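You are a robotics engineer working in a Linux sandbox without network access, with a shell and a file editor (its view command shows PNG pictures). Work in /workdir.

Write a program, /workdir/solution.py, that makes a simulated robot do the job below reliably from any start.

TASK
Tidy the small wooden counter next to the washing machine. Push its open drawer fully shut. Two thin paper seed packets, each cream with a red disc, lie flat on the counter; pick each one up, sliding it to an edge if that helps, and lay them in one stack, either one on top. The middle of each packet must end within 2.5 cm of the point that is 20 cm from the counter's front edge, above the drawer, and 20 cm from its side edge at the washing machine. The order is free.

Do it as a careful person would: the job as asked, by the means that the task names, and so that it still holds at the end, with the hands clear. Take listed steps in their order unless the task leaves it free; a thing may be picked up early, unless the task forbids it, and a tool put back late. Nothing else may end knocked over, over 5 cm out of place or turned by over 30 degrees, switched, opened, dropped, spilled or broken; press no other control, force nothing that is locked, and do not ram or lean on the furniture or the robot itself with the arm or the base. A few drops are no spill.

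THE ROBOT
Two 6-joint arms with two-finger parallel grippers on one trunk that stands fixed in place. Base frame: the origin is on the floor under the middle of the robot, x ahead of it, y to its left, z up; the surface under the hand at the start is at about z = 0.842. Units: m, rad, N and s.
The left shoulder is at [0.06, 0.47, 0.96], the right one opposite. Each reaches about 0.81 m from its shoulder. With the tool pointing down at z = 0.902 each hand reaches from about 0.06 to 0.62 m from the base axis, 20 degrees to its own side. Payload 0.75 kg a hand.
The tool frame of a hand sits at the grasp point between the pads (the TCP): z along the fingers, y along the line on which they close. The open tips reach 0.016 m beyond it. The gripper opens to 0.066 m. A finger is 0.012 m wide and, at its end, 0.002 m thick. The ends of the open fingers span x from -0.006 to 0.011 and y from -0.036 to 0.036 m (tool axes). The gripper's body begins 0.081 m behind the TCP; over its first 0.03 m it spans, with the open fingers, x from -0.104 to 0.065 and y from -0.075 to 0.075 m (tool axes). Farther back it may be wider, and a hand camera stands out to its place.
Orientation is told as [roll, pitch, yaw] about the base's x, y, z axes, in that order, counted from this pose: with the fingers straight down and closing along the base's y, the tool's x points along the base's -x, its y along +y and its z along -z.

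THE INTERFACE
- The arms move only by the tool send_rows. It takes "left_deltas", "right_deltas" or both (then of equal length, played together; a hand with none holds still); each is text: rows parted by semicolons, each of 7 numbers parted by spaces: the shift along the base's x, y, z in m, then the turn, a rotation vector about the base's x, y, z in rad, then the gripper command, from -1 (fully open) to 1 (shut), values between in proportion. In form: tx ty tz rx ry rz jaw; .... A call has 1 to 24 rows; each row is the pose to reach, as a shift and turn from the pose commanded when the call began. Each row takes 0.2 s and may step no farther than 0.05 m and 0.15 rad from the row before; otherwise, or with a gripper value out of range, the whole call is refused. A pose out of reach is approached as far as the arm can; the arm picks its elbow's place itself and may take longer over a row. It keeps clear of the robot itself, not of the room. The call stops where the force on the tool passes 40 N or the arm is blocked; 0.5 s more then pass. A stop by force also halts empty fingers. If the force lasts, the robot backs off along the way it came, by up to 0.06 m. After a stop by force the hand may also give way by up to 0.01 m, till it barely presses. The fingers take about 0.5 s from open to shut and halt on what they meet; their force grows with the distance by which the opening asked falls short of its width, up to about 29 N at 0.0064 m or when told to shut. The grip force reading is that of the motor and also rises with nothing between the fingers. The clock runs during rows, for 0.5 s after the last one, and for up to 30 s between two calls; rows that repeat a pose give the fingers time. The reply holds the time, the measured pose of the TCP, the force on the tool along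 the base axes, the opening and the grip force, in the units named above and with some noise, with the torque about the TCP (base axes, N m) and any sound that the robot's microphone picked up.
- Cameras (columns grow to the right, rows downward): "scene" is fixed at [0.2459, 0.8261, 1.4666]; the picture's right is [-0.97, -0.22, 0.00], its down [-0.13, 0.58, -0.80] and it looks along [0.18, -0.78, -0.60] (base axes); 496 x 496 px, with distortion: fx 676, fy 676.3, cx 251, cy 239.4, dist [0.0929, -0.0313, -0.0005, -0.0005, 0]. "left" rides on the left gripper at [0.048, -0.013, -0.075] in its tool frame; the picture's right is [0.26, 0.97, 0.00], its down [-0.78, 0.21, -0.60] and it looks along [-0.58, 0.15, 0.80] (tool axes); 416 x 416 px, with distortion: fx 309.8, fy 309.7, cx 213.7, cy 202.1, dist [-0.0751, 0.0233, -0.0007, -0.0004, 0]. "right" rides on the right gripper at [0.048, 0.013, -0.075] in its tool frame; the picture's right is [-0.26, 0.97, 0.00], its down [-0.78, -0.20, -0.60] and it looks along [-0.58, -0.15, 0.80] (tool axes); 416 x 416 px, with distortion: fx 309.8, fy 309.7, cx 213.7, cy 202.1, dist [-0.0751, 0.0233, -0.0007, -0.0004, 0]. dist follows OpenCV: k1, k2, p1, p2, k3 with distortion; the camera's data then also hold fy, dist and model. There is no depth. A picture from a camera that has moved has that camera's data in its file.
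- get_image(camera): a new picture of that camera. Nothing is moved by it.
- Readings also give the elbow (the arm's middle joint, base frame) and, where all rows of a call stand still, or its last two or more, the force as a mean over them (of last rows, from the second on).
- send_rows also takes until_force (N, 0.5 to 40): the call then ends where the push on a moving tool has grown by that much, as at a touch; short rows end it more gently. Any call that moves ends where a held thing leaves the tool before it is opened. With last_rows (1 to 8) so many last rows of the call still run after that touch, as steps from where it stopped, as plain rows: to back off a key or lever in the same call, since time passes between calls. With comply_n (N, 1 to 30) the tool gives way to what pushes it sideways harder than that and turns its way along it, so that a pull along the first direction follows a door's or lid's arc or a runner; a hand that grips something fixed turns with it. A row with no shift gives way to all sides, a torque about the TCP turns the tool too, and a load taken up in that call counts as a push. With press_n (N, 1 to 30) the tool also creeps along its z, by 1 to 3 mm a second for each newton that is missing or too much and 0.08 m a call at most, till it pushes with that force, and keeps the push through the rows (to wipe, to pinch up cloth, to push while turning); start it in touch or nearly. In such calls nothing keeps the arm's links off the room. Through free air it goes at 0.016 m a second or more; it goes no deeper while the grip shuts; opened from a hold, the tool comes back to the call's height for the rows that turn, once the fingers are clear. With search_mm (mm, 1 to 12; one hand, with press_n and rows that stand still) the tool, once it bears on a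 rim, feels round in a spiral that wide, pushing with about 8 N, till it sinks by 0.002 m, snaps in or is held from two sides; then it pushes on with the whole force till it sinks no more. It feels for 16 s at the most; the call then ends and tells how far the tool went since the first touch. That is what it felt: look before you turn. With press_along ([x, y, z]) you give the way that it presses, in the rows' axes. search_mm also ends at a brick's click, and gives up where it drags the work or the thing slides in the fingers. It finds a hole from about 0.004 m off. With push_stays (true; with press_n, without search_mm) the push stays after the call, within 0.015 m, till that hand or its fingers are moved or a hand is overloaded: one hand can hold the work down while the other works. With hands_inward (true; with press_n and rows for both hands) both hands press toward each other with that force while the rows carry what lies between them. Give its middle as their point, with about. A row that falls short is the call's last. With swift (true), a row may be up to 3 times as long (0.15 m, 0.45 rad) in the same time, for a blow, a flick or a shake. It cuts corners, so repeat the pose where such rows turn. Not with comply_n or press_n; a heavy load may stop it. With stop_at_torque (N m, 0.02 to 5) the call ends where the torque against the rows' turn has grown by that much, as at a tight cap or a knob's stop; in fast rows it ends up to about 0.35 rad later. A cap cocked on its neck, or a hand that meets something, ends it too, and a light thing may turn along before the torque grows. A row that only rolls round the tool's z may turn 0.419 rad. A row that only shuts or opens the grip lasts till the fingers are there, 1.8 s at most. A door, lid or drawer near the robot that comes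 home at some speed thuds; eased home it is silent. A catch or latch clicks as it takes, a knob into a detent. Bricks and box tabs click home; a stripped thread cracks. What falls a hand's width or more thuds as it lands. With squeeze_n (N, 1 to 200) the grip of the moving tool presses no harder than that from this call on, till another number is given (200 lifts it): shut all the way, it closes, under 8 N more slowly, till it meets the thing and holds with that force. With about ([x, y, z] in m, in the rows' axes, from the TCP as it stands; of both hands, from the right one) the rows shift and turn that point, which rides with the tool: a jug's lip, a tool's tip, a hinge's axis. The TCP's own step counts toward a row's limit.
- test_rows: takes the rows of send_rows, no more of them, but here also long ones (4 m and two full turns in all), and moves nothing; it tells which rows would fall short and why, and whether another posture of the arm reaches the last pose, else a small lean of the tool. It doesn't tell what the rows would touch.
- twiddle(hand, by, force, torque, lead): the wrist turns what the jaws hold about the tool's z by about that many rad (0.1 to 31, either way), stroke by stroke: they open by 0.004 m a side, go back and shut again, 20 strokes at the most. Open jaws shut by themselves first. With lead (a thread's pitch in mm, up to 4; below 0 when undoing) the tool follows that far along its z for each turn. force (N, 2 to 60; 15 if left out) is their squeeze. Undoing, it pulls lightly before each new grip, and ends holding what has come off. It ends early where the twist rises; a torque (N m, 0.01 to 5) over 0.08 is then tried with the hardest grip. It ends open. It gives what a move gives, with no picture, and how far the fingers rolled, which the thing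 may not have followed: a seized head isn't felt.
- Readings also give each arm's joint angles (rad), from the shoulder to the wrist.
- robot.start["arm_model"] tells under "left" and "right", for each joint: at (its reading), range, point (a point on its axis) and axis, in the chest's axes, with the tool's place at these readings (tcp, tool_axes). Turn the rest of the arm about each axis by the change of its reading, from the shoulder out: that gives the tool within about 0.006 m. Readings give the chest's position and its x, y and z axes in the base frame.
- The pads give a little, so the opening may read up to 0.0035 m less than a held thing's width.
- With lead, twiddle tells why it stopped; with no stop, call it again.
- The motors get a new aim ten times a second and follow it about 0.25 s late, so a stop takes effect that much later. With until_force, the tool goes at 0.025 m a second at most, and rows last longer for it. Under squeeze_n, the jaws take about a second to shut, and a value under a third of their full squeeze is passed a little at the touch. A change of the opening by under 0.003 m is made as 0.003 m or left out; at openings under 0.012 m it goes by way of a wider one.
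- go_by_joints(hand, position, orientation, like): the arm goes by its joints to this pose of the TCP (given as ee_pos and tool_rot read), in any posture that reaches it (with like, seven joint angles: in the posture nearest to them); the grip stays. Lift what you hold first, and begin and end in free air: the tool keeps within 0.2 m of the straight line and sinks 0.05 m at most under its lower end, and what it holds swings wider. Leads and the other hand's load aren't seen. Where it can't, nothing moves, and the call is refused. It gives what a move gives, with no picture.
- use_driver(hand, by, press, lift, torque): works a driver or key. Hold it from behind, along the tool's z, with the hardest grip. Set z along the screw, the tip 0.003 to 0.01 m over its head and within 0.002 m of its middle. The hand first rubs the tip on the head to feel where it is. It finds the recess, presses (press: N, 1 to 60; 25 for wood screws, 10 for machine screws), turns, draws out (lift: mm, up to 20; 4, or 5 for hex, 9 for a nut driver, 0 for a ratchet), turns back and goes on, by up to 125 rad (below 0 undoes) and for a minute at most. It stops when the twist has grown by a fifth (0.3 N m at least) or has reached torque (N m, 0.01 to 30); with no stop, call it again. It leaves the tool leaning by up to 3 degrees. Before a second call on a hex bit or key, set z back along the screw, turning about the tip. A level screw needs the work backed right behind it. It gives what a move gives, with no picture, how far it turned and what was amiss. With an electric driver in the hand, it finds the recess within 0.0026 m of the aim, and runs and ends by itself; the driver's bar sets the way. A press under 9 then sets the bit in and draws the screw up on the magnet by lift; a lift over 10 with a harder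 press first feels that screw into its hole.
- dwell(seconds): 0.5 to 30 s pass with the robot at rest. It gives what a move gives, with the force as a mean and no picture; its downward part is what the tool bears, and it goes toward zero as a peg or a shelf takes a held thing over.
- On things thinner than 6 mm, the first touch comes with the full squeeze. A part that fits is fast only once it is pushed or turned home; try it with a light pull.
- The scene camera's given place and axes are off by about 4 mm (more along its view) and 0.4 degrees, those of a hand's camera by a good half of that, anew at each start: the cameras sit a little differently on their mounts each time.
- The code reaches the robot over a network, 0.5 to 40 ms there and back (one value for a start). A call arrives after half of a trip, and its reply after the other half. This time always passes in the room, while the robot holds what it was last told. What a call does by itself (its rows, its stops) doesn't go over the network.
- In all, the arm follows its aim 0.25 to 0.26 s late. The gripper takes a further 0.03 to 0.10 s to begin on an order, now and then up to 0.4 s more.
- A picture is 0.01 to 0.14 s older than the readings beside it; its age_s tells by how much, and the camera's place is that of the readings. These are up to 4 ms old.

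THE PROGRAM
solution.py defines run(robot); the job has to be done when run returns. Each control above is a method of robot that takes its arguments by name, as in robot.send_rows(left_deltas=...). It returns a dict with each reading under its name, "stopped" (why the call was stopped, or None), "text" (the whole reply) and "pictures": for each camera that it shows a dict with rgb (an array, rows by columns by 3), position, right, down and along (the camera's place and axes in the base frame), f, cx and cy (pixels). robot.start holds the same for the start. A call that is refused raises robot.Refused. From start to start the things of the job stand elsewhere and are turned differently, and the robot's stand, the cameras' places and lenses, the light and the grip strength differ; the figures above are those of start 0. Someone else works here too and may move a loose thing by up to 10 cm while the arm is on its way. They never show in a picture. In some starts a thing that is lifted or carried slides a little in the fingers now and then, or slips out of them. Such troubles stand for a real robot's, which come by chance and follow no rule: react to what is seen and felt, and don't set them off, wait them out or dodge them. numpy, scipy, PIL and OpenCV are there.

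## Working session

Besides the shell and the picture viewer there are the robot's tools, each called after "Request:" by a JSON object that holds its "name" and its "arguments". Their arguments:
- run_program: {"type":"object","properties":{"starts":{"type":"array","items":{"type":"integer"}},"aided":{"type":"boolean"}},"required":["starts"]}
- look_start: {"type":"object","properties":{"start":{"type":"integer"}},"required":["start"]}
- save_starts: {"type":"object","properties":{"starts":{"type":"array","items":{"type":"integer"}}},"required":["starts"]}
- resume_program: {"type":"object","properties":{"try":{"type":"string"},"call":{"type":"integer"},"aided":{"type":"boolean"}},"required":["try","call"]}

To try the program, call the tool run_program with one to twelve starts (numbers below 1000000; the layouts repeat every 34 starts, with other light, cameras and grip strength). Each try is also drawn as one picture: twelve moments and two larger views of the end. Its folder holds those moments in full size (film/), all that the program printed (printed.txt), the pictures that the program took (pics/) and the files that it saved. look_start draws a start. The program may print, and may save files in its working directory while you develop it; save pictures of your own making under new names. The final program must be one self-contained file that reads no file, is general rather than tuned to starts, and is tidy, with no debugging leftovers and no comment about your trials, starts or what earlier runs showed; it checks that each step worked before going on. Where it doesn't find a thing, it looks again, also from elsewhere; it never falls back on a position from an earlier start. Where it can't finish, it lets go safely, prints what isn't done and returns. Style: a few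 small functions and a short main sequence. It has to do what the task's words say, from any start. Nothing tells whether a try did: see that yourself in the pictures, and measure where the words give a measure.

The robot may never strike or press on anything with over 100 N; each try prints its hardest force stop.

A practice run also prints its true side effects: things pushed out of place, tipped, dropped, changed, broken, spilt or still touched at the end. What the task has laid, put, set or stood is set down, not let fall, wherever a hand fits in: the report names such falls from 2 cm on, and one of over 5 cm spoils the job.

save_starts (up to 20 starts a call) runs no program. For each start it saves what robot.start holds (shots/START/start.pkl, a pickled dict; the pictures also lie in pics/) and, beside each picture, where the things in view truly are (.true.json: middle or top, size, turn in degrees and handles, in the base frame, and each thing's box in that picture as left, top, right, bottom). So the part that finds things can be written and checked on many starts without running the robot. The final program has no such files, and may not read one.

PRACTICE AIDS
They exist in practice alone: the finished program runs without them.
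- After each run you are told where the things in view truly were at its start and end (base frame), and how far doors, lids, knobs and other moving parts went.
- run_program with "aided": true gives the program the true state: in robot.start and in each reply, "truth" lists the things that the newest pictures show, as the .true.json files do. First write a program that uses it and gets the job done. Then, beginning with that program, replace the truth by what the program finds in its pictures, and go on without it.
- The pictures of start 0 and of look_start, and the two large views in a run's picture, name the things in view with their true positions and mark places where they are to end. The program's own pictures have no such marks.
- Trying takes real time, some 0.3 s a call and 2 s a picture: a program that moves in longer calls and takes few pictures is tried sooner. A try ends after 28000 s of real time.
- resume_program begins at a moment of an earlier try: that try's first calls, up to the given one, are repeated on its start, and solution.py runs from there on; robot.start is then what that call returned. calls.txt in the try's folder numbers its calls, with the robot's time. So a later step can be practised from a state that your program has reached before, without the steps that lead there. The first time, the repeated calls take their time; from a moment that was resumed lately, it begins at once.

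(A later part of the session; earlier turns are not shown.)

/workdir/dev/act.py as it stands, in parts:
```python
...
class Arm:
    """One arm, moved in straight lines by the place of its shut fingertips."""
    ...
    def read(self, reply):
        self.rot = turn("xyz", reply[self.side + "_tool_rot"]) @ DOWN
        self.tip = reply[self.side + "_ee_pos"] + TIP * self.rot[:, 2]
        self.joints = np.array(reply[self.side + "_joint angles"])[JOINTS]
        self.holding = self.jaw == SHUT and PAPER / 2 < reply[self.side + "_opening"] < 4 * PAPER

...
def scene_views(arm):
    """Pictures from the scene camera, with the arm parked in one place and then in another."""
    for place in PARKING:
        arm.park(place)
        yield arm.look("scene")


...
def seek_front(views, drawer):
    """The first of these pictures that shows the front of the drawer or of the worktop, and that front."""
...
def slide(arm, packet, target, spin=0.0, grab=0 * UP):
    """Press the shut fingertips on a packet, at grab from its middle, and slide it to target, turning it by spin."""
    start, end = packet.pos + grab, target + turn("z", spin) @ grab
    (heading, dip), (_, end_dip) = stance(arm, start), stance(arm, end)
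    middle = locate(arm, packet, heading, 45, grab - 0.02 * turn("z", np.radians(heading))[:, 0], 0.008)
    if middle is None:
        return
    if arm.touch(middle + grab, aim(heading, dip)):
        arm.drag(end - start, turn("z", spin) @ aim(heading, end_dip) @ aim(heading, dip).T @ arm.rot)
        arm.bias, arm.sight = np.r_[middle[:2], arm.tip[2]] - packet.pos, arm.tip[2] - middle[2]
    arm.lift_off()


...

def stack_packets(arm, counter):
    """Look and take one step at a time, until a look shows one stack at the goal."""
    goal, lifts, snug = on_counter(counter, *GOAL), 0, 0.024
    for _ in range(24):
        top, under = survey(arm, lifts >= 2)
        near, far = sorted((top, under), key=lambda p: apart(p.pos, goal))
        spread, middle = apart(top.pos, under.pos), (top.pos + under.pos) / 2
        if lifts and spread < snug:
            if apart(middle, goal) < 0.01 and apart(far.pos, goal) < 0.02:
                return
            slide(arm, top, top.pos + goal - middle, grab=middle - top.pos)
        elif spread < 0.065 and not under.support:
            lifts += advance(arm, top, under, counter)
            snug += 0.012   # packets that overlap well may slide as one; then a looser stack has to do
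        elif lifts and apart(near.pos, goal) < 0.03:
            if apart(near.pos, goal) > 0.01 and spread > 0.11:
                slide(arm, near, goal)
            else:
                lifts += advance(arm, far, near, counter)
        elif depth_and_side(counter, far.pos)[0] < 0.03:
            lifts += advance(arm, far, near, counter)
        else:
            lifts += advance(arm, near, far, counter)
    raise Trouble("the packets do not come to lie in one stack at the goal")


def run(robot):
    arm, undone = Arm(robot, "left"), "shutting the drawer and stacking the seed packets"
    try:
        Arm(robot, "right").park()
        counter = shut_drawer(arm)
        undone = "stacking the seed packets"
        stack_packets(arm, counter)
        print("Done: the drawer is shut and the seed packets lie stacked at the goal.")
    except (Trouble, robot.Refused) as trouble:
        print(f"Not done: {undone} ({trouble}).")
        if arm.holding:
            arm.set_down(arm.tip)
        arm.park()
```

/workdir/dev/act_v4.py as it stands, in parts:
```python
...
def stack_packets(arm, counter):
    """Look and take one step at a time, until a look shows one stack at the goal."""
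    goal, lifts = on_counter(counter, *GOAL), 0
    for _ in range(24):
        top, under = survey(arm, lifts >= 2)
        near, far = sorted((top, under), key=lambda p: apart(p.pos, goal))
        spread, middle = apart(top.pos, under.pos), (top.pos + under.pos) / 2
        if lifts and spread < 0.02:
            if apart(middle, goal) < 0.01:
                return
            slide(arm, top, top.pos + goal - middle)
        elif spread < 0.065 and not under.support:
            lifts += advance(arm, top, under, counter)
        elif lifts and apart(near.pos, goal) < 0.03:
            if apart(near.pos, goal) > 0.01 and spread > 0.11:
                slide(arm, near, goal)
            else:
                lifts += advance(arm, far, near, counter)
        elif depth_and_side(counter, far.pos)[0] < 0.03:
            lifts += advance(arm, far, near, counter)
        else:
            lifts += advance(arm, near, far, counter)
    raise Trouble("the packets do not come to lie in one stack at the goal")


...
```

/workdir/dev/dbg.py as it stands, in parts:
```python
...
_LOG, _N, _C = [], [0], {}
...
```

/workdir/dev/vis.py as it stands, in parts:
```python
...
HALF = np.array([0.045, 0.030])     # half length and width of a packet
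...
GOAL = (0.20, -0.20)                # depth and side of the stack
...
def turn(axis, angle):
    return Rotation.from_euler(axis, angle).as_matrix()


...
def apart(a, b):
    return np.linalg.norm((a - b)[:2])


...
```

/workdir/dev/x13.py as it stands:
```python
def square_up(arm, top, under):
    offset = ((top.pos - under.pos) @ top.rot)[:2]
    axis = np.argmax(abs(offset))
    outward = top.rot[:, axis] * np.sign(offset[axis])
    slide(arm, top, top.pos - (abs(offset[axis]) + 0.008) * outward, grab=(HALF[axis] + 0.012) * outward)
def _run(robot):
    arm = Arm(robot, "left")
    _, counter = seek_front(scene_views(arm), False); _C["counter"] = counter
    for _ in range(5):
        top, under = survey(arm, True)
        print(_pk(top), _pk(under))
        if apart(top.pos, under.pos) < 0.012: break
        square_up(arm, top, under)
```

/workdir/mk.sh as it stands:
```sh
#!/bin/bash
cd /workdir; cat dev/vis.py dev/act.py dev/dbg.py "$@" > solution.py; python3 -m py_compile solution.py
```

Request:
{"name": "resume_program", "arguments": {"try": "032_start30", "call": 91, "aided": true}}

```text
start 30: the program ran to its end; ended at 209 s after 24 calls; force stops 1, the hardest at 40 N; side effects: none; picture: runs/033_start30/film.png
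truly, at the start (base frame, m): soap cupboard drawer middle [0.52, -0.02, 0.735], slid to 0.12 (shut 0.0, open 0.336); seed packet middle [0.58, 0.23, 0.856], its own corners [[0.625, 0.199, 0.855], [0.625, 0.259, 0.855], [0.536, 0.261, 0.855], [0.535, 0.201, 0.855]], 100% lying open; folding top top [0.7, -0.02, 0.855], turned -90.0 degrees; seed packet middle [0.57, -0.01, 0.856], its own corners [[0.613, -0.042, 0.855], [0.617, 0.017, 0.855], [0.527, 0.023, 0.855], [0.523, -0.037, 0.855]], 100% lying open; second peg jaw middle [0.537, -0.218, 0.869], turned to -0.0 degrees (shut 0.0, open 9.0); third peg jaw middle [0.569, -0.197, 0.869], turned to -0.0 degrees (shut 0.0, open 9.0); blue clothes peg middle [0.569, -0.199, 0.862], turned 79.0 degrees; laundry soap bar middle [0.42, -0.155, 0.724], turned -86.0 degrees; laundry soap bar middle [0.421, -0.059, 0.724], turned -94.0 degrees; seventh peg jaw middle [0.576, -0.25, 0.869], turned to -0.0 degrees (shut 0.0, open 9.0); wooden clothes peg middle [0.575, -0.252, 0.862], turned 57.0 degrees; sixth peg jaw middle [0.611, -0.21, 0.869], turned to -0.0 degrees (shut 0.0, open 9.0); red clothes peg middle [0.611, -0.212, 0.862], turned 104.0 degrees; laundry soap bar middle [0.421, 0.133, 0.724], turned -87.0 degrees; peg basket middle [0.616, -0.23, 0.88], turned -87.0 degrees; ninth peg jaw middle [0.628, -0.207, 0.869], turned to -0.0 degrees (shut 0.0, open 9.0)
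truly, at the end (base frame, m): soap cupboard drawer middle [0.64, -0.02, 0.735], slid to -0.0 (shut 0.0, open 0.336); seed packet middle [0.67, 0.107, 0.856], its own corners [[0.719, 0.084, 0.855], [0.711, 0.143, 0.855], [0.622, 0.131, 0.855], [0.63, 0.072, 0.855]], 100% lying open; folding top top [0.7, -0.02, 0.855], turned -90.0 degrees; seed packet middle [0.663, 0.106, 0.856], its own corners [[0.711, 0.082, 0.855], [0.704, 0.141, 0.856], [0.615, 0.13, 0.855], [0.622, 0.071, 0.855]], 100% lying open; second peg jaw middle [0.537, -0.218, 0.869], turned to -0.0 degrees (shut 0.0, open 9.0); third peg jaw middle [0.569, -0.197, 0.869], turned to -0.0 degrees (shut 0.0, open 9.0); seventh peg jaw middle [0.576, -0.25, 0.869], turned to -0.0 degrees (shut 0.0, open 9.0); wooden clothes peg middle [0.575, -0.252, 0.862], turned 57.0 degrees; sixth peg jaw middle [0.611, -0.21, 0.869], turned to -0.0 degrees (shut 0.0, open 9.0); peg basket middle [0.616, -0.23, 0.88], turned -87.0 degrees; fifth peg jaw middle [0.616, -0.271, 0.869], turned to -0.0 degrees (shut 0.0, open 9.0); yellow clothes peg middle [0.618, -0.272, 0.862], turned 164.0 degrees; ninth peg jaw middle [0.628, -0.207, 0.869], turned to -0.0 degrees (shut 0.0, open 9.0); first peg jaw middle [0.661, -0.247, 0.869], turned to -0.0 degrees (shut 0.0, open 9.0); red clothes peg middle [0.662, -0.249, 0.862], turned 109.0 degrees
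truly, parts that move: soap cupboard drawer slides from 0 (shut) to 336 (open) mm: 120 at the start, -0 to 120 on the way, -0 at the end; second peg jaw turns from 0 (shut) to 9 (open) degrees: -0 at the start, -0 to -0 on the way, -0 at the end; third peg jaw turns from 0 (shut) to 9 (open) degrees: -0 at the start, -0 to -0 on the way, -0 at the end; seventh peg jaw turns from 0 (shut) to 9 (open) degrees: -0 at the start, -0 to -0 on the way, -0 at the end; sixth peg jaw turns from 0 (shut) to 9 (open) degrees: -0 at the start, -0 to -0 on the way, -0 at the end; ninth peg jaw turns from 0 (shut) to 9 (open) degrees: -0 at the start, -0 to -0 on the way, -0 at the end; washing machine start button slides from 0 (shut) to 2 (open) mm: -0 at the start, -0 to -0 on the way, -0 at the end; fifth peg jaw turns from 0 (shut) to 9 (open) degrees: -0 at the start, -0 to -0 on the way, -0 at the end
[195, -171, 1, 0.74] [200, -202, 3, 0.56]
[195, -171, 1, 0.72] [200, -202, 3, 0.56]
[192, -214, 8, 0.87] [197, -212, 8, 0.0]
```

Request:
{"name": "resume_program", "arguments": {"try": "032_start8", "call": 81, "aided": true}}

```text
start 8: the program ran to its end; ended at 190 s after 23 calls; force stops 1, the hardest at 45 N; side effects: none; picture: runs/034_start8/film.png
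truly, at the start (base frame, m): soap cupboard drawer middle [0.52, 0.03, 0.735], slid to 0.12 (shut 0.0, open 0.336); seed packet middle [0.58, 0.28, 0.856], its own corners [[0.625, 0.249, 0.855], [0.626, 0.309, 0.855], [0.536, 0.311, 0.855], [0.535, 0.251, 0.855]], 100% lying open; folding top top [0.7, 0.03, 0.855], turned -90.0 degrees; seed packet middle [0.57, 0.04, 0.856], its own corners [[0.613, 0.008, 0.855], [0.617, 0.067, 0.855], [0.527, 0.072, 0.855], [0.523, 0.013, 0.855]], 100% lying open; laundry soap bar middle [0.42, -0.105, 0.724], turned -86.0 degrees; laundry soap bar middle [0.421, -0.009, 0.724], turned -94.0 degrees; laundry soap bar middle [0.419, 0.087, 0.724], turned -86.0 degrees; laundry soap bar middle [0.421, 0.183, 0.724], turned -88.0 degrees; laundry soap bar middle [0.421, 0.281, 0.724], turned -88.0 degrees; second peg jaw middle [0.745, -0.168, 0.869], turned to -0.0 degrees (shut 0.0, open 9.0); wooden clothes peg middle [0.745, -0.166, 0.862], turned -110.0 degrees; washing machine start button middle [0.384, 0.445, 0.76], slid to -0.0 (shut 0.0, open 0.002)
truly, at the end (base frame, m): soap cupboard drawer middle [0.64, 0.03, 0.735], slid to 0.0 (shut 0.0, open 0.336); seed packet middle [0.669, 0.166, 0.856], its own corners [[0.716, 0.139, 0.855], [0.712, 0.199, 0.855], [0.622, 0.193, 0.855], [0.626, 0.133, 0.856]], 100% lying open; folding top top [0.7, 0.03, 0.855], turned -90.0 degrees; seed packet middle [0.659, 0.165, 0.856], its own corners [[0.703, 0.134, 0.855], [0.705, 0.194, 0.856], [0.615, 0.197, 0.855], [0.613, 0.137, 0.855]], 100% lying open
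truly, parts that move: soap cupboard drawer slides from 0 (shut) to 336 (open) mm: 120 at the start, -0 to 120 on the way, 0 at the end; second peg jaw turns from 0 (shut) to 9 (open) degrees: -0 at the start, -0 to -0 on the way, -0 at the end; washing machine start button slides from 0 (shut) to 2 (open) mm: -0 at the start, -0 to -0 on the way, -0 at the end; washing machine power button slides from 0 (shut) to 2 (open) mm: -0 at the start, -0 to -0 on the way, -0 at the end; soap cupboard left door turns from 0 (shut) to 92 (open) degrees: 0 at the start, 0 to 0 on the way, 0 at the end; third peg jaw turns from 0 (shut) to 9 (open) degrees: -0 at the start, -0 to -0 on the way, -0 at the end; sixth peg jaw turns from 0 (shut) to 9 (open) degrees: -0 at the start, -0 to -0 on the way, -0 at the end; seventh peg jaw turns from 0 (shut) to 9 (open) degrees: -0 at the start, -0 to -0 on the way, -0 at the end
[199, -157, 0, 0.73] [204, -196, -1, 0.52]
[199, -157, 0, 0.74] [204, -196, -1, 0.53]
[191, -207, -2, 0.69] [202, -209, -2, 0.0]
```

Request:
{"name": "resume_program", "arguments": {"try": "032_start14", "call": 84, "aided": true}}

```text
start 14: the program ran to its end; ended at 205 s after 36 calls; force stops 1, the hardest at 52 N; side effects: none; picture: runs/035_start14/film.png
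truly, at the start (base frame, m): soap cupboard drawer middle [0.47, -0.02, 0.735], slid to 0.12 (shut 0.0, open 0.336); seed packet middle [0.53, 0.23, 0.856], its own corners [[0.575, 0.199, 0.855], [0.576, 0.259, 0.855], [0.486, 0.261, 0.855], [0.485, 0.201, 0.855]], 100% lying open; folding top top [0.65, -0.02, 0.855], turned -90.0 degrees; seed packet middle [0.52, -0.01, 0.856], its own corners [[0.563, -0.042, 0.855], [0.567, 0.017, 0.855], [0.477, 0.022, 0.855], [0.473, -0.037, 0.855]], 100% lying open; second peg jaw middle [0.484, -0.218, 0.869], turned to -0.0 degrees (shut 0.0, open 9.0); wooden clothes peg middle [0.484, -0.216, 0.862], turned -110.0 degrees; third peg jaw middle [0.516, -0.197, 0.869], turned to -0.0 degrees (shut 0.0, open 9.0); blue clothes peg middle [0.516, -0.199, 0.862], turned 79.0 degrees; laundry soap bar middle [0.371, 0.133, 0.724], turned -88.0 degrees; laundry soap bar middle [0.371, 0.231, 0.724], turned -88.0 degrees; laundry soap bar middle [0.371, -0.059, 0.724], turned -94.0 degrees; laundry soap bar middle [0.369, 0.037, 0.724], turned -86.0 degrees; seventh peg jaw middle [0.523, -0.25, 0.869], turned to -0.0 degrees (shut 0.0, open 9.0); wooden clothes peg middle [0.522, -0.252, 0.862], turned 57.0 degrees; laundry soap bar middle [0.37, -0.155, 0.724], turned -86.0 degrees; sixth peg jaw middle [0.558, -0.21, 0.869], turned to -0.0 degrees (shut 0.0, open 9.0)
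truly, at the end (base frame, m): soap cupboard drawer middle [0.59, -0.02, 0.735], slid to -0.0 (shut 0.0, open 0.336); seed packet middle [0.619, 0.12, 0.856], its own corners [[0.663, 0.089, 0.855], [0.665, 0.149, 0.855], [0.575, 0.152, 0.855], [0.573, 0.092, 0.855]], 100% lying open; folding top top [0.65, -0.02, 0.855], turned -90.0 degrees; seed packet middle [0.619, 0.084, 0.856], its own corners [[0.664, 0.055, 0.855], [0.663, 0.115, 0.856], [0.573, 0.113, 0.856], [0.575, 0.053, 0.855]], 100% lying open; fourth peg jaw middle [0.618, -0.201, 0.869], turned to -0.0 degrees (shut 0.0, open 9.0); wooden clothes peg middle [0.617, -0.199, 0.862], turned -66.0 degrees; second peg jaw middle [0.484, -0.218, 0.869], turned to -0.0 degrees (shut 0.0, open 9.0); third peg jaw middle [0.516, -0.197, 0.869], turned to -0.0 degrees (shut 0.0, open 9.0); ninth peg jaw middle [0.575, -0.207, 0.869], turned to -0.0 degrees (shut 0.0, open 9.0); wooden clothes peg middle [0.484, -0.216, 0.862], turned -110.0 degrees; wooden clothes peg middle [0.575, -0.205, 0.862], turned -77.0 degrees; sixth peg jaw middle [0.558, -0.21, 0.869], turned to -0.0 degrees (shut 0.0, open 9.0); eighth peg jaw middle [0.653, -0.207, 0.869], turned to -0.0 degrees (shut 0.0, open 9.0); red clothes peg middle [0.558, -0.213, 0.862], turned 104.0 degrees; blue clothes peg middle [0.653, -0.209, 0.862], turned 92.0 degrees; peg basket middle [0.563, -0.23, 0.88], turned -87.0 degrees
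truly, parts that move: soap cupboard drawer slides from 0 (shut) to 336 (open) mm: 120 at the start, -0 to 120 on the way, -0 at the end; second peg jaw turns from 0 (shut) to 9 (open) degrees: -0 at the start, -0 to -0 on the way, -0 at the end; third peg jaw turns from 0 (shut) to 9 (open) degrees: -0 at the start, -0 to -0 on the way, -0 at the end; seventh peg jaw turns from 0 (shut) to 9 (open) degrees: -0 at the start, -0 to -0 on the way, -0 at the end; sixth peg jaw turns from 0 (shut) to 9 (open) degrees: -0 at the start, -0 to -0 on the way, -0 at the end; washing machine start button slides from 0 (shut) to 2 (open) mm: -0 at the start, -0 to -0 on the way, -0 at the end; fifth peg jaw turns from 0 (shut) to 9 (open) degrees: -0 at the start, -0 to -0 on the way, -0 at the end; washing machine power button slides from 0 (shut) to 2 (open) mm: -0 at the start, -0 to -0 on the way, -0 at the end
[198, -233, 1, 0.8] [199, -198, -2, 0.64]
[198, -233, 1, 0.8] [199, -197, -2, 0.64]
[198, -233, 1, 0.8] [199, -197, -2, 0.64]
[198, -233, 1, 0.8] [199, -197, -2, 0.64]
[198, -233, 1, 0.8] [199, -197, -3, 0.64]
```

```bash
cd /workdir && cp dev/final_v4.py solution.py && ls runs | tail -5 && cat runs/035_start14/log.txt | cut -c1-220 | head -50; ls runs/035_start14/pics | grep png
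```

```text
032_start30
032_start8
033_start30
034_start8
035_start14
  1  160.3 l t:424>scene_views:411>park:403 n= 2 tip=[0.2365 0.1938 0.9618] h=-50 d=53 F=[1 0 8] o=0.0661 g=0 q=[ 2.44 -0.26  0.52] 
  2 image scene [0.619, 0.12, 0.856] z=[0.855, 0.855, 0.855, 0.855] open=1.0 [0.619, 0.084, 0.856] z=[0.855, 0.856, 0.856, 0.855] open=1.0
  3  161.5 l y:433>scene_views:411>park:403 n= 2 tip=[0.2401 0.1889 0.9657] h=-50 d=52 F=[-5 10 -2] o=0.0661 g=0 q=[ 2.42 -0.28  0.52] 
  4 image scene [0.619, 0.12, 0.856] z=[0.855, 0.855, 0.855, 0.855] open=1.0 [0.619, 0.084, 0.856] z=[0.855, 0.856, 0.856, 0.855] open=1.0
    found [0.6145 0.0869 0.8562] yaw=2 s=0.80 [0.6144 0.1223 0.8562] yaw=-2 s=0.64
survey @4 [198, -233, 1, 0.8] [199, -198, -2, 0.64]
  5  164.8 l re_up:674>slide:515>locate:453 n=13 tip=[0.5963 0.0552 0.9413] h=-32 d=45 F=[-16  14  -1] o=0.0661 g=0 q=[ 1.11 -0.16  0.59] 
  6  165.7 l re_up:674>slide:515>locate:455 n= 2 tip=[0.5988 0.0542 0.9143] h=-32 d=46 F=[ 3 -3  7] o=0.0661 g=0 q=[ 1.13 -0.18  0.54] 
  7 image left [0.619, 0.12, 0.856] z=[0.855, 0.855, 0.855, 0.855] open=1.0 [0.619, 0.084, 0.856] z=[0.855, 0.856, 0.856, 0.855] open=1.0
    found [0.6191 0.0803 0.8613] yaw=-2 s=0.43
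bias RELOOK now [5, -7, 0]
note slide to [197, -190] spin 0 grab [1, -42, 0] bias [5, -7, 0] sight 3
  8  167.2 l y:433>scene_views:411>park:401 n= 3 tip=[0.5887 0.0607 0.939 ] h=-32 d=46 F=[ 18 -15  -2] o=0.0661 g=0 q=[ 1.16 -0.17  0.57] 
  9  170.3 l y:433>scene_views:411>park:403 n=13 tip=[0.2404 0.1847 0.9914] h=-50 d=50 F=[  7 -10   2] o=0.0661 g=0 q=[ 2.37 -0.27  0.57] 
 10 image scene [0.619, 0.12, 0.856] z=[0.855, 0.855, 0.855, 0.855] open=1.0 [0.619, 0.084, 0.856] z=[0.855, 0.856, 0.856, 0.855] open=1.0
    found [0.6145 0.0868 0.8562] yaw=2 s=0.80 [0.6144 0.1223 0.8562] yaw=-2 s=0.64
survey @10 [198, -233, 1, 0.8] [199, -197, -2, 0.64]
 11  173.5 l re_up:674>slide:515>locate:453 n=13 tip=[0.6029 0.0526 0.9349] h=-33 d=46 F=[-17  14  -2] o=0.0661 g=0 q=[ 1.04 -0.12  0.62] 
 12  174.5 l re_up:674>slide:515>locate:455 n= 2 tip=[0.6018 0.0472 0.9156] h=-33 d=45 F=[ 3 -3  6] o=0.0661 g=0 q=[ 1.08 -0.14  0.55] 
 13 image left [0.619, 0.12, 0.856] z=[0.855, 0.855, 0.855, 0.855] open=1.0 [0.619, 0.084, 0.856] z=[0.855, 0.856, 0.856, 0.855] open=1.0
    found
 14  175.7 l re_up:674>slide:515>locate:455 n= 3 tip=[0.6069 0.0444 0.9492] h=-34 d=45 F=[-1  0 -9] o=0.0661 g=0 q=[ 0.97 -0.11  0.66] 
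 15  176.6 l re_up:674>slide:515>locate:455 n= 2 tip=[0.6029 0.0497 0.9558] h=-33 d=45 F=[ 21 -18   2] o=0.0661 g=0 q=[ 1.01 -0.12  0.65] 
 16 image left [0.619, 0.12, 0.856] z=[0.855, 0.855, 0.855, 0.855] open=1.0 [0.619, 0.084, 0.856] z=[0.855, 0.856, 0.856, 0.855] open=1.0
    found
bias RELOOK now [0, 0, 0]
note slide to [197, -190] spin 0 grab [1, -42, 0] bias [0, 0, 0] sight 3
 17  180.4 l y:433>scene_views:411>park:403 n=16 tip=[0.2395 0.1887 0.995 ] h=-50 d=50 F=[  7 -10   2] o=0.0661 g=0 q=[ 2.38 -0.26  0.58] 
 18 image scene [0.619, 0.12, 0.856] z=[0.855, 0.855, 0.855, 0.855] open=1.0 [0.619, 0.084, 0.856] z=[0.855, 0.856, 0.856, 0.855] open=1.0
    found [0.6145 0.0868 0.8562] yaw=2 s=0.80 [0.6144 0.1223 0.8562] yaw=-2 s=0.64
survey @18 [198, -233, 1, 0.8] [199, -197, -2, 0.64]
 19  183.4 l re_up:674>slide:515>locate:453 n=12 tip=[0.5991 0.0519 0.9366] h=-32 d=46 F=[-18  15  -3] o=0.0661 g=0 q=[ 1.06 -0.16  0.63] 
 20  184.4 l re_up:674>slide:515>locate:455 n= 2 tip=[0.596  0.056  0.9063] h=-32 d=46 F=[ 20 -18  -3] o=0.0661 g=0 q=[ 1.15 -0.18  0.52] 
 21  185.3 l re_up:674>slide:515>locate:455 n= 2 tip=[0.6011 0.0549 0.918 ] h=-32 d=45 F=[ 3 -4 -6] o=0.0661 g=0 q=[ 1.13 -0.18  0.52] 
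 22 image left [0.619, 0.12, 0.856] z=[0.855, 0.855, 0.855, 0.855] open=1.0 [0.619, 0.084, 0.856] z=[0.855, 0.856, 0.856, 0.855] open=1.0
    found [0.6195 0.0803 0.8619] yaw=-2 s=0.41
bias RELOOK now [5, -7, 0]
note slide to [197, -190] spin 0 grab [1, -42, 0] bias [5, -7, 0] sight 3
 23  186.8 l y:433>scene_views:411>park:401 n= 4 tip=[0.5881 0.0618 0.9456] h=-32 d=45 F=[ 18 -14  -2] o=0.0661 g=0 q=[ 1.19 -0.18  0.55] 
 24  190.0 l y:433>scene_views:411>park:403 n=13 tip=[0.2426 0.1879 0.9913] h=-50 d=50 F=[  7 -10   0] o=0.0661 g=0 q=[ 2.38 -0.25  0.57] 
 25 image scene [0.619, 0.12, 0.856] z=[0.855, 0.855, 0.855, 0.855] open=1.0 [0.619, 0.084, 0.856] z=[0.855, 0.856, 0.856, 0.855] open=1.0
    found [0.6145 0.0868 0.8562] yaw=2 s=0.80 [0.6144 0.1223 0.8562] yaw=-2 s=0.64
survey @25 [198, -233, 1, 0.8] [199, -197, -2, 0.64]
 26  193.2 l re_up:674>slide:515>locate:453 n=13 tip=[0.6007 0.0476 0.9365] h=-33 d=47 F=[-17  14  -2] o=0.0661 g=0 q=[ 1.02 -0.13  0.64] 
 27  194.2 l re_up:674>slide:515>locate:455 n= 2 tip=[0.6041 0.0498 0.916 ] h=-33 d=45 F=[ 4 -3  5] o=0.0661 g=0 q=[ 1.09 -0.14  0.54] 
 28 image left [0.619, 0.12, 0.856] z=[0.855, 0.855, 0.855, 0.855] open=1.0 [0.619, 0.084, 0.856] z=[0.855, 0.856, 0.856, 0.855] open=1.0
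    found
 29  195.4 l re_up:674>slide:515>locate:455 n= 3 tip=[0.6069 0.0471 0.9482] h=-34 d=45 F=[-1  0 -8] o=0.0661 g=0 q=[ 0.99 -0.1   0.65] 
 30  196.4 l re_up:674>slide:515>locate:455 n= 2 tip=[0.6041 0.0477 0.9564] h=-33 d=45 F=[ 21 -16  -2] o=0.0661 g=0 q=[ 1.   -0.13  0.66] 
 31 image left [0.619, 0.12, 0.856] z=[0.855, 0.855, 0.855, 0.855] open=1.0 [0.619, 0.084, 0.856] z=[0.855, 0.856, 0.856, 0.855] open=1.0
108_scene.png
110_scene.png
112_scene.png
115_left.png
119_scene.png
122_left.png
125_left.png
128_scene.png
132_left.png
136_scene.png
139_left.png
142_left.png
145_scene.png
148_left.png
```

```bash
cd /workdir && python3 -c "
from PIL import Image
ims=[Image.open(f'runs/035_start14/pics/{n}_left.png').convert('RGB') for n in (115,122,125)]
W=Image.new('RGB',(416*3,416))
for i,m in enumerate(ims): W.paste(m,(416*i,0))
W.save('dev/tmp.png')"
```

```text
(no output)
```

View /workdir/dev/tmp.png

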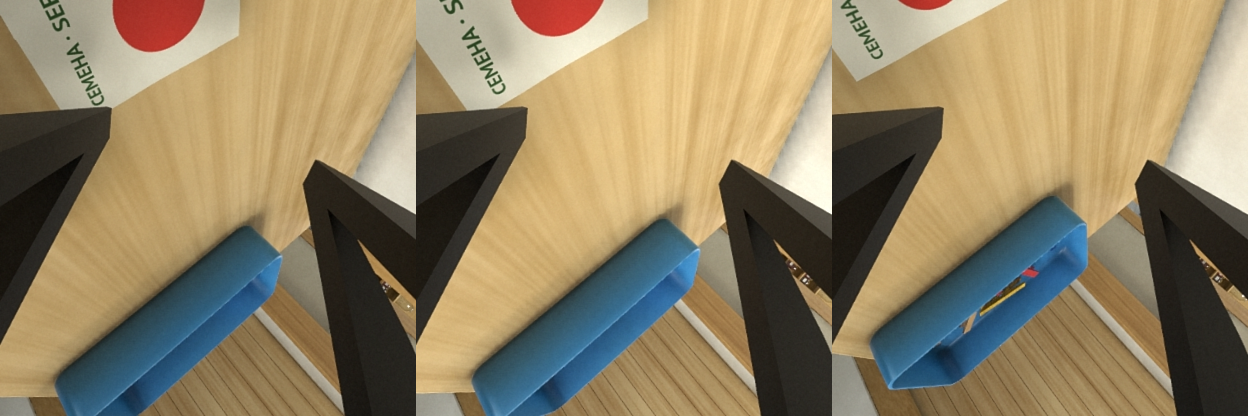

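```bash
cd /workdir && for r in 033_start30 034_start8; do tail -22 runs/$r/log.txt | cut -c1-200; echo; done
```

```text
 10 image scene [0.672, 0.117, 0.856] z=[0.855, 0.855, 0.855, 0.855] open=1.0 [0.667, 0.149, 0.856] z=[0.856, 0.855, 0.855, 0.855] open=1.0
    found [0.6597 0.148  0.8562] yaw=1 s=0.72 [0.6643 0.1171 0.8562] yaw=3 s=0.56
survey @10 [195, -171, 1, 0.72] [200, -202, 3, 0.56]
 11  188.3 l re_up:674>slide:515>locate:453 n=13 tip=[0.6457 0.1973 0.9427] h=-24 d=46 F=[-16   8  -1] o=0.066 g=0 q=[ 1.31 -0.02  0.51] 
 12  189.3 l re_up:674>slide:515>locate:455 n= 2 tip=[0.6505 0.2011 0.9141] h=-24 d=45 F=[ 2 -1  6] o=0.066 g=0 q=[ 1.34 -0.04  0.43] 
 13 image left [0.672, 0.117, 0.856] z=[0.855, 0.855, 0.855, 0.855] open=1.0 [0.667, 0.149, 0.856] z=[0.856, 0.855, 0.855, 0.855] open=1.0
    found [0.6684 0.1509 0.852 ] yaw=4 s=0.64 [0.6735 0.1201 0.8529] yaw=6 s=0.58
bias [9, 3, -4] now [10, 3, 0]
 14  190.8 l are_up:674>slide:518>touch:371 n= 4 tip=[0.6697 0.1924 0.8871] h=-24 d=49 F=[-19   8   1] o=0.0 g=17 q=[ 1.18 -0.02  0.52] 
 15  192.5 l are_up:674>slide:518>touch:371 n= 6 tip=[0.668  0.1943 0.8611] h=-24 d=49 F=[ 3 -1  5] o=0.0 g=17 q=[ 1.2  -0.03  0.48] 
 16  195.4 l are_up:674>slide:518>touch:372 n=12 tip=[0.6688 0.1937 0.8544] h=-24 d=49 F=[-1  2  9] o=0.0 g=17 q=[ 1.21 -0.03  0.45] 
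 17  197.8 l uare_up:674>slide:519>drag:378 n= 9 tip=[0.6745 0.1725 0.8543] h=-22 d=47 F=[-18  15   8] o=0.0 g=17 q=[ 1.14 -0.12  0.46] 
 18  199.3 l uare_up:674>slide:519>drag:378 n= 5 tip=[0.6729 0.1642 0.8541] h=-23 d=47 F=[-16  15   8] o=0.0 g=17 q=[ 1.13 -0.14  0.45] 
 19  200.7 l uare_up:674>slide:519>drag:378 n= 4 tip=[0.6711 0.1589 0.8543] h=-24 d=47 F=[0 7 9] o=0.0 g=18 q=[ 1.13 -0.12  0.45] 
 20  202.2 l _up:674>slide:521>lift_off:385 n= 5 tip=[0.6621 0.143  0.8658] h=-25 d=48 F=[ 2  0 -8] o=0.0 g=17 q=[ 1.09 -0.1   0.52] 
 21  203.7 l _up:674>slide:521>lift_off:387 n= 5 tip=[0.6708 0.1606 0.8843] h=-25 d=41 F=[ 21 -11  -5] o=0.0 g=17 q=[ 1.23 -0.09  0.32] 
note slide to [196, -210] spin 0 grab [0, 42, 0] bias [9, 3, -2] sight 2
 22  205.5 l y:433>scene_views:411>park:401 n= 6 tip=[0.6591 0.1646 0.9445] h=-25 d=41 F=[15 -8 -4] o=0.0 g=17 q=[ 1.24 -0.08  0.43] 
 23  208.6 l y:433>scene_views:411>park:403 n=13 tip=[0.2433 0.1867 0.9928] h=-50 d=50 F=[  8 -10   0] o=0.066 g=0 q=[ 2.37 -0.25  0.58] 
 24 image scene [0.67, 0.107, 0.856] z=[0.855, 0.855, 0.855, 0.855] open=1.0 [0.663, 0.106, 0.856] z=[0.855, 0.856, 0.855, 0.855] open=1.0
    found [0.6561 0.105  0.8562] yaw=8 s=0.87
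survey @24 [192, -214, 8, 0.87] [197, -212, 8, 0.0]

  9  167.8 l y:433>scene_views:411>park:403 n=13 tip=[0.2412 0.188  0.9849] h=-50 d=51 F=[  8 -12   1] o=0.066 g=0 q=[ 2.38 -0.27  0.56] 
 10 image scene [0.671, 0.176, 0.856] z=[0.855, 0.855, 0.855, 0.857] open=1.0 [0.667, 0.215, 0.856] z=[0.856, 0.855, 0.855, 0.855] open=1.0
    found [0.6613 0.2422 0.8562] yaw=0 s=0.74 [0.6666 0.2032 0.8562] yaw=-1 s=0.53
survey @10 [199, -157, 0, 0.74] [204, -196, -1, 0.53]
 11  171.2 l re_up:674>slide:515>locate:453 n=14 tip=[0.6439 0.2498 0.9405] h=-18 d=46 F=[-18   8  -1] o=0.066 g=0 q=[ 1.44 -0.09  0.45] 
 12  172.1 l re_up:674>slide:515>locate:455 n= 2 tip=[0.6515 0.2561 0.9167] h=-18 d=45 F=[ 2 -3  6] o=0.066 g=0 q=[ 1.46 -0.08  0.38] 
 13 image left [0.671, 0.176, 0.856] z=[0.855, 0.855, 0.855, 0.857] open=1.0 [0.667, 0.215, 0.856] z=[0.856, 0.855, 0.855, 0.855] open=1.0
    found [0.6719 0.1731 0.8594] yaw=1 s=0.63 [0.6686 0.2089 0.8577] yaw=1 s=0.62
bias [7, -33, 2] now [7, -35, 0]
 14  173.5 l are_up:674>slide:518>touch:371 n= 4 tip=[0.6689 0.2508 0.8893] h=-18 d=50 F=[-21   7   1] o=0.0 g=26 q=[ 1.29 -0.05  0.5 ] 
 15  175.2 l are_up:674>slide:518>touch:371 n= 6 tip=[0.6682 0.2529 0.8681] h=-18 d=51 F=[3 0 6] o=0.0 g=26 q=[ 1.31 -0.07  0.47] 
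 16  178.1 l are_up:674>slide:518>touch:372 n=12 tip=[0.6691 0.2527 0.8602] h=-18 d=50 F=[-6  3 10] o=0.0 g=25 q=[ 1.32 -0.08  0.44] 
 17  180.4 l uare_up:674>slide:519>drag:378 n= 9 tip=[0.6737 0.2251 0.8601] h=-16 d=49 F=[-22  16   8] o=0.0 g=26 q=[ 1.24 -0.18  0.47] 
 18  181.9 l uare_up:674>slide:519>drag:378 n= 5 tip=[0.6724 0.2152 0.8599] h=-17 d=49 F=[-14  15  10] o=0.0 g=26 q=[ 1.23 -0.2   0.46] 
 19  183.2 l uare_up:674>slide:519>drag:378 n= 4 tip=[0.6692 0.2068 0.8601] h=-18 d=49 F=[-18  16   8] o=0.0 g=25 q=[ 1.23 -0.18  0.47] 
 20  184.7 l _up:674>slide:521>lift_off:385 n= 5 tip=[0.6629 0.1889 0.8738] h=-19 d=50 F=[ 1 -1 -9] o=0.0 g=26 q=[ 1.18 -0.16  0.55] 
note slide to [199, -204] spin 0 grab [0, 42, 0] bias [7, -33, 4] sight 2
 21  186.2 l y:433>scene_views:411>park:401 n= 5 tip=[0.6554 0.1912 0.9464] h=-19 d=50 F=[ 0  1 -9] o=0.0 g=26 q=[ 1.13 -0.13  0.69] 
 22  189.7 l y:433>scene_views:411>park:403 n=14 tip=[0.2397 0.1898 0.991 ] h=-50 d=51 F=[  9 -12   0] o=0.066 g=0 q=[ 2.38 -0.24  0.59] 
 23 image scene [0.669, 0.166, 0.856] z=[0.855, 0.855, 0.855, 0.856] open=1.0 [0.659, 0.165, 0.856] z=[0.855, 0.856, 0.855, 0.855] open=1.0
    found [0.6537 0.1924 0.8562] yaw=-1 s=0.69
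survey @23 [191, -207, -2, 0.69] [202, -209, -2, 0.0]
```

```bash
cd /workdir && cp dev/act_v4.py dev/act.py && python3 - <<'EOF'
s = open('dev/act.py').read()
s = s.replace('''    """Press the shut fingertips on a packet, at grab from its middle, and slide it to target, turning it by spin."""''',
 '''    """Set the shut fingertips down at grab from a packet's middle, and slide it to target, turning it by spin."""''')
s = s.replace("45, grab - 0.02 * turn(", "45, grab / 2 - 0.02 * turn(")
s = s.replace('''def stack_packets(arm, counter):''', '''def square_up(arm, top, under):
    """Push the top packet over the other by its edge; pressed from above, the two would slide as one."""
    offset = ((top.pos - under.pos) @ top.rot)[:2]
    axis = abs(offset).argmax()
    outward = np.sign(offset[axis]) * top.rot[:, axis]
    slide(arm, top, top.pos - abs(offset[axis]) * outward, grab=(HALF[axis] + 0.012) * outward)


def stack_packets(arm, counter):''')
s = s.replace('''        if lifts and spread < 0.02:
            if apart(middle, goal) < 0.01:
                return
            slide(arm, top, top.pos + goal - middle)
''', '''        if lifts >= 2 and spread < 0.055:
            if apart(middle, goal) > 0.01:
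                slide(arm, top, top.pos + goal - middle, grab=middle - top.pos)
            elif spread > 0.02:
                square_up(arm, top, under)
            else:
                return
''')
open('dev/act.py', 'w').write(s)
import re
body = s[s.index('def stack_packets'):s.index('def run(')].replace('*GOAL), 0', '*GOAL), 2').replace('range(24)', 'range(10)')
open('dev/x13.py', 'w').write(body + '''
def _run(robot):
    arm = Arm(robot, "left")
    _, counter = seek_front(scene_views(arm), False); _C["counter"] = counter
    try:
        stack_packets(arm, counter); print("Done")
    except Trouble as t:
        print("Not done", t)
    print(*[l for l in _LOG if l.startswith("survey") or "RELOOK" in l], sep="\\n")
''')
EOF
diff dev/act_v4.py dev/act.py; ./mk.sh dev/x13.py
```

```text
237c237
<     """Press the shut fingertips on a packet, at grab from its middle, and slide it to target, turning it by spin."""
---
>     """Set the shut fingertips down at grab from a packet's middle, and slide it to target, turning it by spin."""
240c240
<     middle = locate(arm, packet, heading, 45, grab - 0.02 * turn("z", np.radians(heading))[:, 0], 0.008)
---
>     middle = locate(arm, packet, heading, 45, grab / 2 - 0.02 * turn("z", np.radians(heading))[:, 0], 0.008)
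306a307,314
> def square_up(arm, top, under):
>     """Push the top packet over the other by its edge; pressed from above, the two would slide as one."""
>     offset = ((top.pos - under.pos) @ top.rot)[:2]
>     axis = abs(offset).argmax()
>     outward = np.sign(offset[axis]) * top.rot[:, axis]
>     slide(arm, top, top.pos - abs(offset[axis]) * outward, grab=(HALF[axis] + 0.012) * outward)
> 
> 
314,315c322,327
<         if lifts and spread < 0.02:
<             if apart(middle, goal) < 0.01:
---
>         if lifts >= 2 and spread < 0.055:
>             if apart(middle, goal) > 0.01:
>                 slide(arm, top, top.pos + goal - middle, grab=middle - top.pos)
>             elif spread > 0.02:
>                 square_up(arm, top, under)
>             else:
317d328
<             slide(arm, top, top.pos + goal - middle)
```

Request:
{"name": "resume_program", "arguments": {"try": "032_start14", "call": 84, "aided": true}}

```text
start 14: the program ran to its end; ended at 231 s after 49 calls; force stops 0; side effects: none; picture: runs/036_start14/film.png
truly, at the start (base frame, m): soap cupboard drawer middle [0.47, -0.02, 0.735], slid to 0.12 (shut 0.0, open 0.336); seed packet middle [0.53, 0.23, 0.856], its own corners [[0.575, 0.199, 0.855], [0.576, 0.259, 0.855], [0.486, 0.261, 0.855], [0.485, 0.201, 0.855]], 100% lying open; folding top top [0.65, -0.02, 0.855], turned -90.0 degrees; seed packet middle [0.52, -0.01, 0.856], its own corners [[0.563, -0.042, 0.855], [0.567, 0.017, 0.855], [0.477, 0.022, 0.855], [0.473, -0.037, 0.855]], 100% lying open; second peg jaw middle [0.484, -0.218, 0.869], turned to -0.0 degrees (shut 0.0, open 9.0); wooden clothes peg middle [0.484, -0.216, 0.862], turned -110.0 degrees; third peg jaw middle [0.516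, -0.197, 0.869], turned to -0.0 degrees (shut 0.0, open 9.0); blue clothes peg middle [0.516, -0.199, 0.862], turned 79.0 degrees; laundry soap bar middle [0.371, 0.133, 0.724], turned -88.0 degrees; laundry soap bar middle [0.371, 0.231, 0.724], turned -88.0 degrees; laundry soap bar middle [0.371, -0.059, 0.724], turned -94.0 degrees; laundry soap bar middle [0.369, 0.037, 0.724], turned -86.0 degrees; seventh peg jaw middle [0.523, -0.25, 0.869], turned to -0.0 degrees (shut 0.0, open 9.0); wooden clothes peg middle [0.522, -0.252, 0.862], turned 57.0 degrees; laundry soap bar middle [0.37, -0.155, 0.724], turned -86.0 degrees; sixth peg jaw middle [0.558, -0.21, 0.869], turned to -0.0 degrees (shut 0.0, open 9.0)
truly, at the end (base frame, m): soap cupboard drawer middle [0.59, -0.02, 0.735], slid to -0.0 (shut 0.0, open 0.336); seed packet middle [0.619, 0.123, 0.856], its own corners [[0.671, 0.108, 0.855], [0.654, 0.165, 0.855], [0.568, 0.139, 0.856], [0.585, 0.082, 0.855]], 100% lying open; folding top top [0.65, -0.02, 0.855], turned -90.0 degrees; seed packet middle [0.615, 0.118, 0.856], its own corners [[0.669, 0.111, 0.856], [0.643, 0.165, 0.856], [0.562, 0.126, 0.855], [0.588, 0.072, 0.855]], 100% lying open; second peg jaw middle [0.484, -0.218, 0.869], turned to -0.0 degrees (shut 0.0, open 9.0); wooden clothes peg middle [0.484, -0.216, 0.862], turned -110.0 degrees; third peg jaw middle [0.516, -0.197, 0.869], turned to -0.0 degrees (shut 0.0, open 9.0); seventh peg jaw middle [0.523, -0.25, 0.869], turned to -0.0 degrees (shut 0.0, open 9.0); wooden clothes peg middle [0.522, -0.252, 0.862], turned 57.0 degrees; sixth peg jaw middle [0.558, -0.21, 0.869], turned to -0.0 degrees (shut 0.0, open 9.0); red clothes peg middle [0.558, -0.213, 0.862], turned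 104.0 degrees; peg basket middle [0.563, -0.23, 0.88], turned -87.0 degrees; fifth peg jaw middle [0.563, -0.271, 0.869], turned to -0.0 degrees (shut 0.0, open 9.0); yellow clothes peg middle [0.565, -0.272, 0.862], turned 164.0 degrees; ninth peg jaw middle [0.575, -0.207, 0.869], turned to -0.0 degrees (shut 0.0, open 9.0); wooden clothes peg middle [0.575, -0.205, 0.862], turned -77.0 degrees
truly, parts that move: soap cupboard drawer slides from 0 (shut) to 336 (open) mm: 120 at the start, -0 to 120 on the way, -0 at the end; second peg jaw turns from 0 (shut) to 9 (open) degrees: -0 at the start, -0 to -0 on the way, -0 at the end; third peg jaw turns from 0 (shut) to 9 (open) degrees: -0 at the start, -0 to -0 on the way, -0 at the end; seventh peg jaw turns from 0 (shut) to 9 (open) degrees: -0 at the start, -0 to -0 on the way, -0 at the end; sixth peg jaw turns from 0 (shut) to 9 (open) degrees: -0 at the start, -0 to -0 on the way, -0 at the end; fifth peg jaw turns from 0 (shut) to 9 (open) degrees: -0 at the start, -0 to -0 on the way, -0 at the end; ninth peg jaw turns from 0 (shut) to 9 (open) degrees: -0 at the start, -0 to -0 on the way, -0 at the end; fourth peg jaw turns from 0 (shut) to 9 (open) degrees: -0 at the start, -0 to -0 on the way, -0 at the end
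Done
survey @4 [198, -233, 1, 0.8] [199, -197, -2, 0.64]
survey @16 [201, -217, 2, 0.82] [201, -181, -2, 0.64]
survey @30 [195, -167, 25, 0.74] [196, -164, 25, 0.0]
bias RELOOK now [-6, 0, 3]
survey @36 [195, -167, 24, 0.74] [196, -164, 24, 0.0]
survey @49 [195, -199, 25, 0.75] [197, -196, 25, 0.0]
```

Request:
{"name": "resume_program", "arguments": {"try": "032_start23", "call": 81, "aided": true}}

```text
start 23: the program ran to its end; ended at 209 s after 37 calls; force stops 1, the hardest at 40 N; side effects: none; picture: runs/037_start23/film.png
truly, at the start (base frame, m): soap cupboard drawer middle [0.47, -0.02, 0.735], slid to 0.12 (shut 0.0, open 0.336); seed packet middle [0.53, 0.23, 0.856], its own corners [[0.575, 0.199, 0.855], [0.576, 0.259, 0.855], [0.486, 0.261, 0.855], [0.485, 0.201, 0.855]], 100% lying open; folding top top [0.65, -0.02, 0.855], turned -90.0 degrees; seed packet middle [0.52, -0.01, 0.856], its own corners [[0.563, -0.042, 0.855], [0.567, 0.017, 0.855], [0.477, 0.022, 0.855], [0.473, -0.037, 0.855]], 100% lying open; laundry soap bar middle [0.371, 0.133, 0.724], turned -88.0 degrees; laundry soap bar middle [0.371, 0.231, 0.724], turned -88.0 degrees; laundry soap bar middle [0.37, -0.155, 0.724], turned -86.0 degrees; laundry soap bar middle [0.371, -0.059, 0.724], turned -94.0 degrees; laundry soap bar middle [0.369, 0.037, 0.724], turned -86.0 degrees; second peg jaw middle [0.627, -0.218, 0.869], turned to -0.0 degrees (shut 0.0, open 9.0); washing machine start button middle [0.334, 0.395, 0.76], slid to -0.0 (shut 0.0, open 0.002); third peg jaw middle [0.659, -0.197, 0.869], turned to -0.0 degrees (shut 0.0, open 9.0); blue clothes peg middle [0.659, -0.199, 0.862], turned 79.0 degrees; seventh peg jaw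 middle [0.666, -0.25, 0.869], turned to -0.0 degrees (shut 0.0, open 9.0); wooden clothes peg middle [0.665, -0.252, 0.862], turned 57.0 degrees; sixth peg jaw middle [0.701, -0.21, 0.869], turned to -0.0 degrees (shut 0.0, open 9.0)
truly, at the end (base frame, m): soap cupboard drawer middle [0.59, -0.02, 0.735], slid to -0.0 (shut 0.0, open 0.336); seed packet middle [0.632, 0.123, 0.856], its own corners [[0.679, 0.097, 0.855], [0.674, 0.157, 0.855], [0.584, 0.149, 0.855], [0.589, 0.09, 0.855]], 100% lying open; folding top top [0.65, -0.02, 0.855], turned -90.0 degrees; seed packet middle [0.617, 0.123, 0.856], its own corners [[0.66, 0.09, 0.855], [0.664, 0.15, 0.856], [0.575, 0.157, 0.855], [0.57, 0.097, 0.855]], 100% lying open; second peg jaw middle [0.627, -0.218, 0.869], turned to -0.0 degrees (shut 0.0, open 9.0); third peg jaw middle [0.659, -0.197, 0.869], turned to -0.0 degrees (shut 0.0, open 9.0)
truly, parts that move: soap cupboard drawer slides from 0 (shut) to 336 (open) mm: 120 at the start, -0 to 120 on the way, -0 at the end; second peg jaw turns from 0 (shut) to 9 (open) degrees: -0 at the start, -0 to -0 on the way, -0 at the end; washing machine start button slides from 0 (shut) to 2 (open) mm: -0 at the start, -0 to -0 on the way, -0 at the end; third peg jaw turns from 0 (shut) to 9 (open) degrees: -0 at the start, -0 to -0 on the way, -0 at the end; seventh peg jaw turns from 0 (shut) to 9 (open) degrees: -0 at the start, -0 to -0 on the way, -0 at the end; sixth peg jaw turns from 0 (shut) to 9 (open) degrees: -0 at the start, -0 to -0 on the way, -0 at the end; ninth peg jaw turns from 0 (shut) to 9 (open) degrees: -0 at the start, -0 to -0 on the way, -0 at the end; fourth peg jaw turns from 0 (shut) to 9 (open) degrees: -0 at the start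, -0 to -0 on the way, -0 at the end
Done
survey @4 [174, -201, 1, 0.88] [203, -201, 1, 0.0]
bias RELOOK now [-1, -13, 0]
survey @10 [174, -201, 1, 0.9] [203, -201, 1, 0.0]
survey @24 [184, -198, 1, 0.84] [212, -198, 1, 0.0]
survey @37 [197, -197, -4, 0.74] [212, -198, -4, 0.0]
```

Request:
{"name": "resume_program", "arguments": {"try": "032_start26", "call": 85, "aided": true}}

```text
start 26: the program ran to its end; ended at 226 s after 43 calls; force stops 1, the hardest at 40 N; side effects: none; picture: runs/038_start26/film.png
truly, at the start (base frame, m): soap cupboard drawer middle [0.47, -0.02, 0.735], slid to 0.12 (shut 0.0, open 0.336); seed packet middle [0.53, 0.23, 0.856], its own corners [[0.575, 0.199, 0.855], [0.576, 0.259, 0.855], [0.486, 0.261, 0.855], [0.485, 0.201, 0.855]], 100% lying open; folding top top [0.65, -0.02, 0.855], turned -90.0 degrees; seed packet middle [0.52, -0.01, 0.856], its own corners [[0.563, -0.042, 0.855], [0.567, 0.017, 0.855], [0.477, 0.022, 0.855], [0.473, -0.037, 0.855]], 100% lying open; laundry soap bar middle [0.371, 0.231, 0.724], turned -88.0 degrees; laundry soap bar middle [0.371, 0.133, 0.724], turned -88.0 degrees; washing machine start button middle [0.334, 0.395, 0.76], slid to -0.0 (shut 0.0, open 0.002); second peg jaw middle [0.551, -0.184, 0.869], turned to -0.0 degrees (shut 0.0, open 9.0); laundry soap bar middle [0.371, -0.059, 0.724], turned -94.0 degrees; laundry soap bar middle [0.37, -0.155, 0.724], turned -86.0 degrees; laundry soap bar middle [0.369, 0.037, 0.724], turned -86.0 degrees; third peg jaw middle [0.583, -0.163, 0.869], turned to -0.0 degrees (shut 0.0, open 9.0); blue clothes peg middle [0.583, -0.165, 0.862], turned 79.0 degrees; seventh peg jaw middle [0.59, -0.216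, 0.869], turned to -0.0 degrees (shut 0.0, open 9.0); wooden clothes peg middle [0.589, -0.218, 0.862], turned 57.0 degrees; sixth peg jaw middle [0.625, -0.176, 0.869], turned to -0.0 degrees (shut 0.0, open 9.0)
truly, at the end (base frame, m): soap cupboard drawer middle [0.59, -0.02, 0.735], slid to -0.0 (shut 0.0, open 0.336); seed packet middle [0.616, 0.125, 0.856], its own corners [[0.657, 0.089, 0.855], [0.664, 0.149, 0.855], [0.575, 0.16, 0.855], [0.567, 0.101, 0.855]], 100% lying open; folding top top [0.65, -0.02, 0.855], turned -90.0 degrees; seed packet middle [0.617, 0.12, 0.856], its own corners [[0.654, 0.081, 0.855], [0.668, 0.139, 0.856], [0.58, 0.16, 0.856], [0.566, 0.102, 0.855]], 100% lying open; second peg jaw middle [0.551, -0.184, 0.869], turned to -0.0 degrees (shut 0.0, open 9.0); third peg jaw middle [0.583, -0.163, 0.869], turned to -0.0 degrees (shut 0.0, open 9.0); blue clothes peg middle [0.583, -0.165, 0.862], turned 79.0 degrees; seventh peg jaw middle [0.59, -0.216, 0.869], turned to -0.0 degrees (shut 0.0, open 9.0); sixth peg jaw middle [0.625, -0.176, 0.869], turned to -0.0 degrees (shut 0.0, open 9.0); red clothes peg middle [0.625, -0.179, 0.862], turned 104.0 degrees; peg basket middle [0.63, -0.196, 0.88], turned -87.0 degrees; fifth peg jaw middle [0.63, -0.237, 0.869], turned to -0.0 degrees (shut 0.0, open 9.0); yellow clothes peg middle [0.632, -0.238, 0.862], turned 164.0 degrees; ninth peg jaw middle [0.642, -0.173, 0.869], turned to -0.0 degrees (shut 0.0, open 9.0); wooden clothes peg middle [0.642, -0.171, 0.862], turned -77.0 degrees
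truly, parts that move: soap cupboard drawer slides from 0 (shut) to 336 (open) mm: 120 at the start, -0 to 120 on the way, -0 at the end; washing machine start button slides from 0 (shut) to 2 (open) mm: -0 at the start, -0 to -0 on the way, -0 at the end; second peg jaw turns from 0 (shut) to 9 (open) degrees: -0 at the start, -0 to -0 on the way, -0 at the end; third peg jaw turns from 0 (shut) to 9 (open) degrees: -0 at the start, -0 to -0 on the way, -0 at the end; seventh peg jaw turns from 0 (shut) to 9 (open) degrees: -0 at the start, -0 to -0 on the way, -0 at the end; sixth peg jaw turns from 0 (shut) to 9 (open) degrees: -0 at the start, -0 to -0 on the way, -0 at the end; soap cupboard left door turns from 0 (shut) to 92 (open) degrees: 0 at the start, 0 to 0 on the way, 0 at the end; ninth peg jaw turns from 0 (shut) to 9 (open) degrees: -0 at the start, -0 to -0 on the way, -0 at the end
Done
survey @4 [237, -201, 1, 0.82] [196, -203, 1, 0.0]
survey @16 [221, -200, 0, 0.83] [182, -201, 0, 0.0]
survey @30 [176, -204, -14, 0.68] [177, -203, -14, 0.0]
survey @43 [199, -199, -14, 0.7] [199, -198, -14, 0.0]
```

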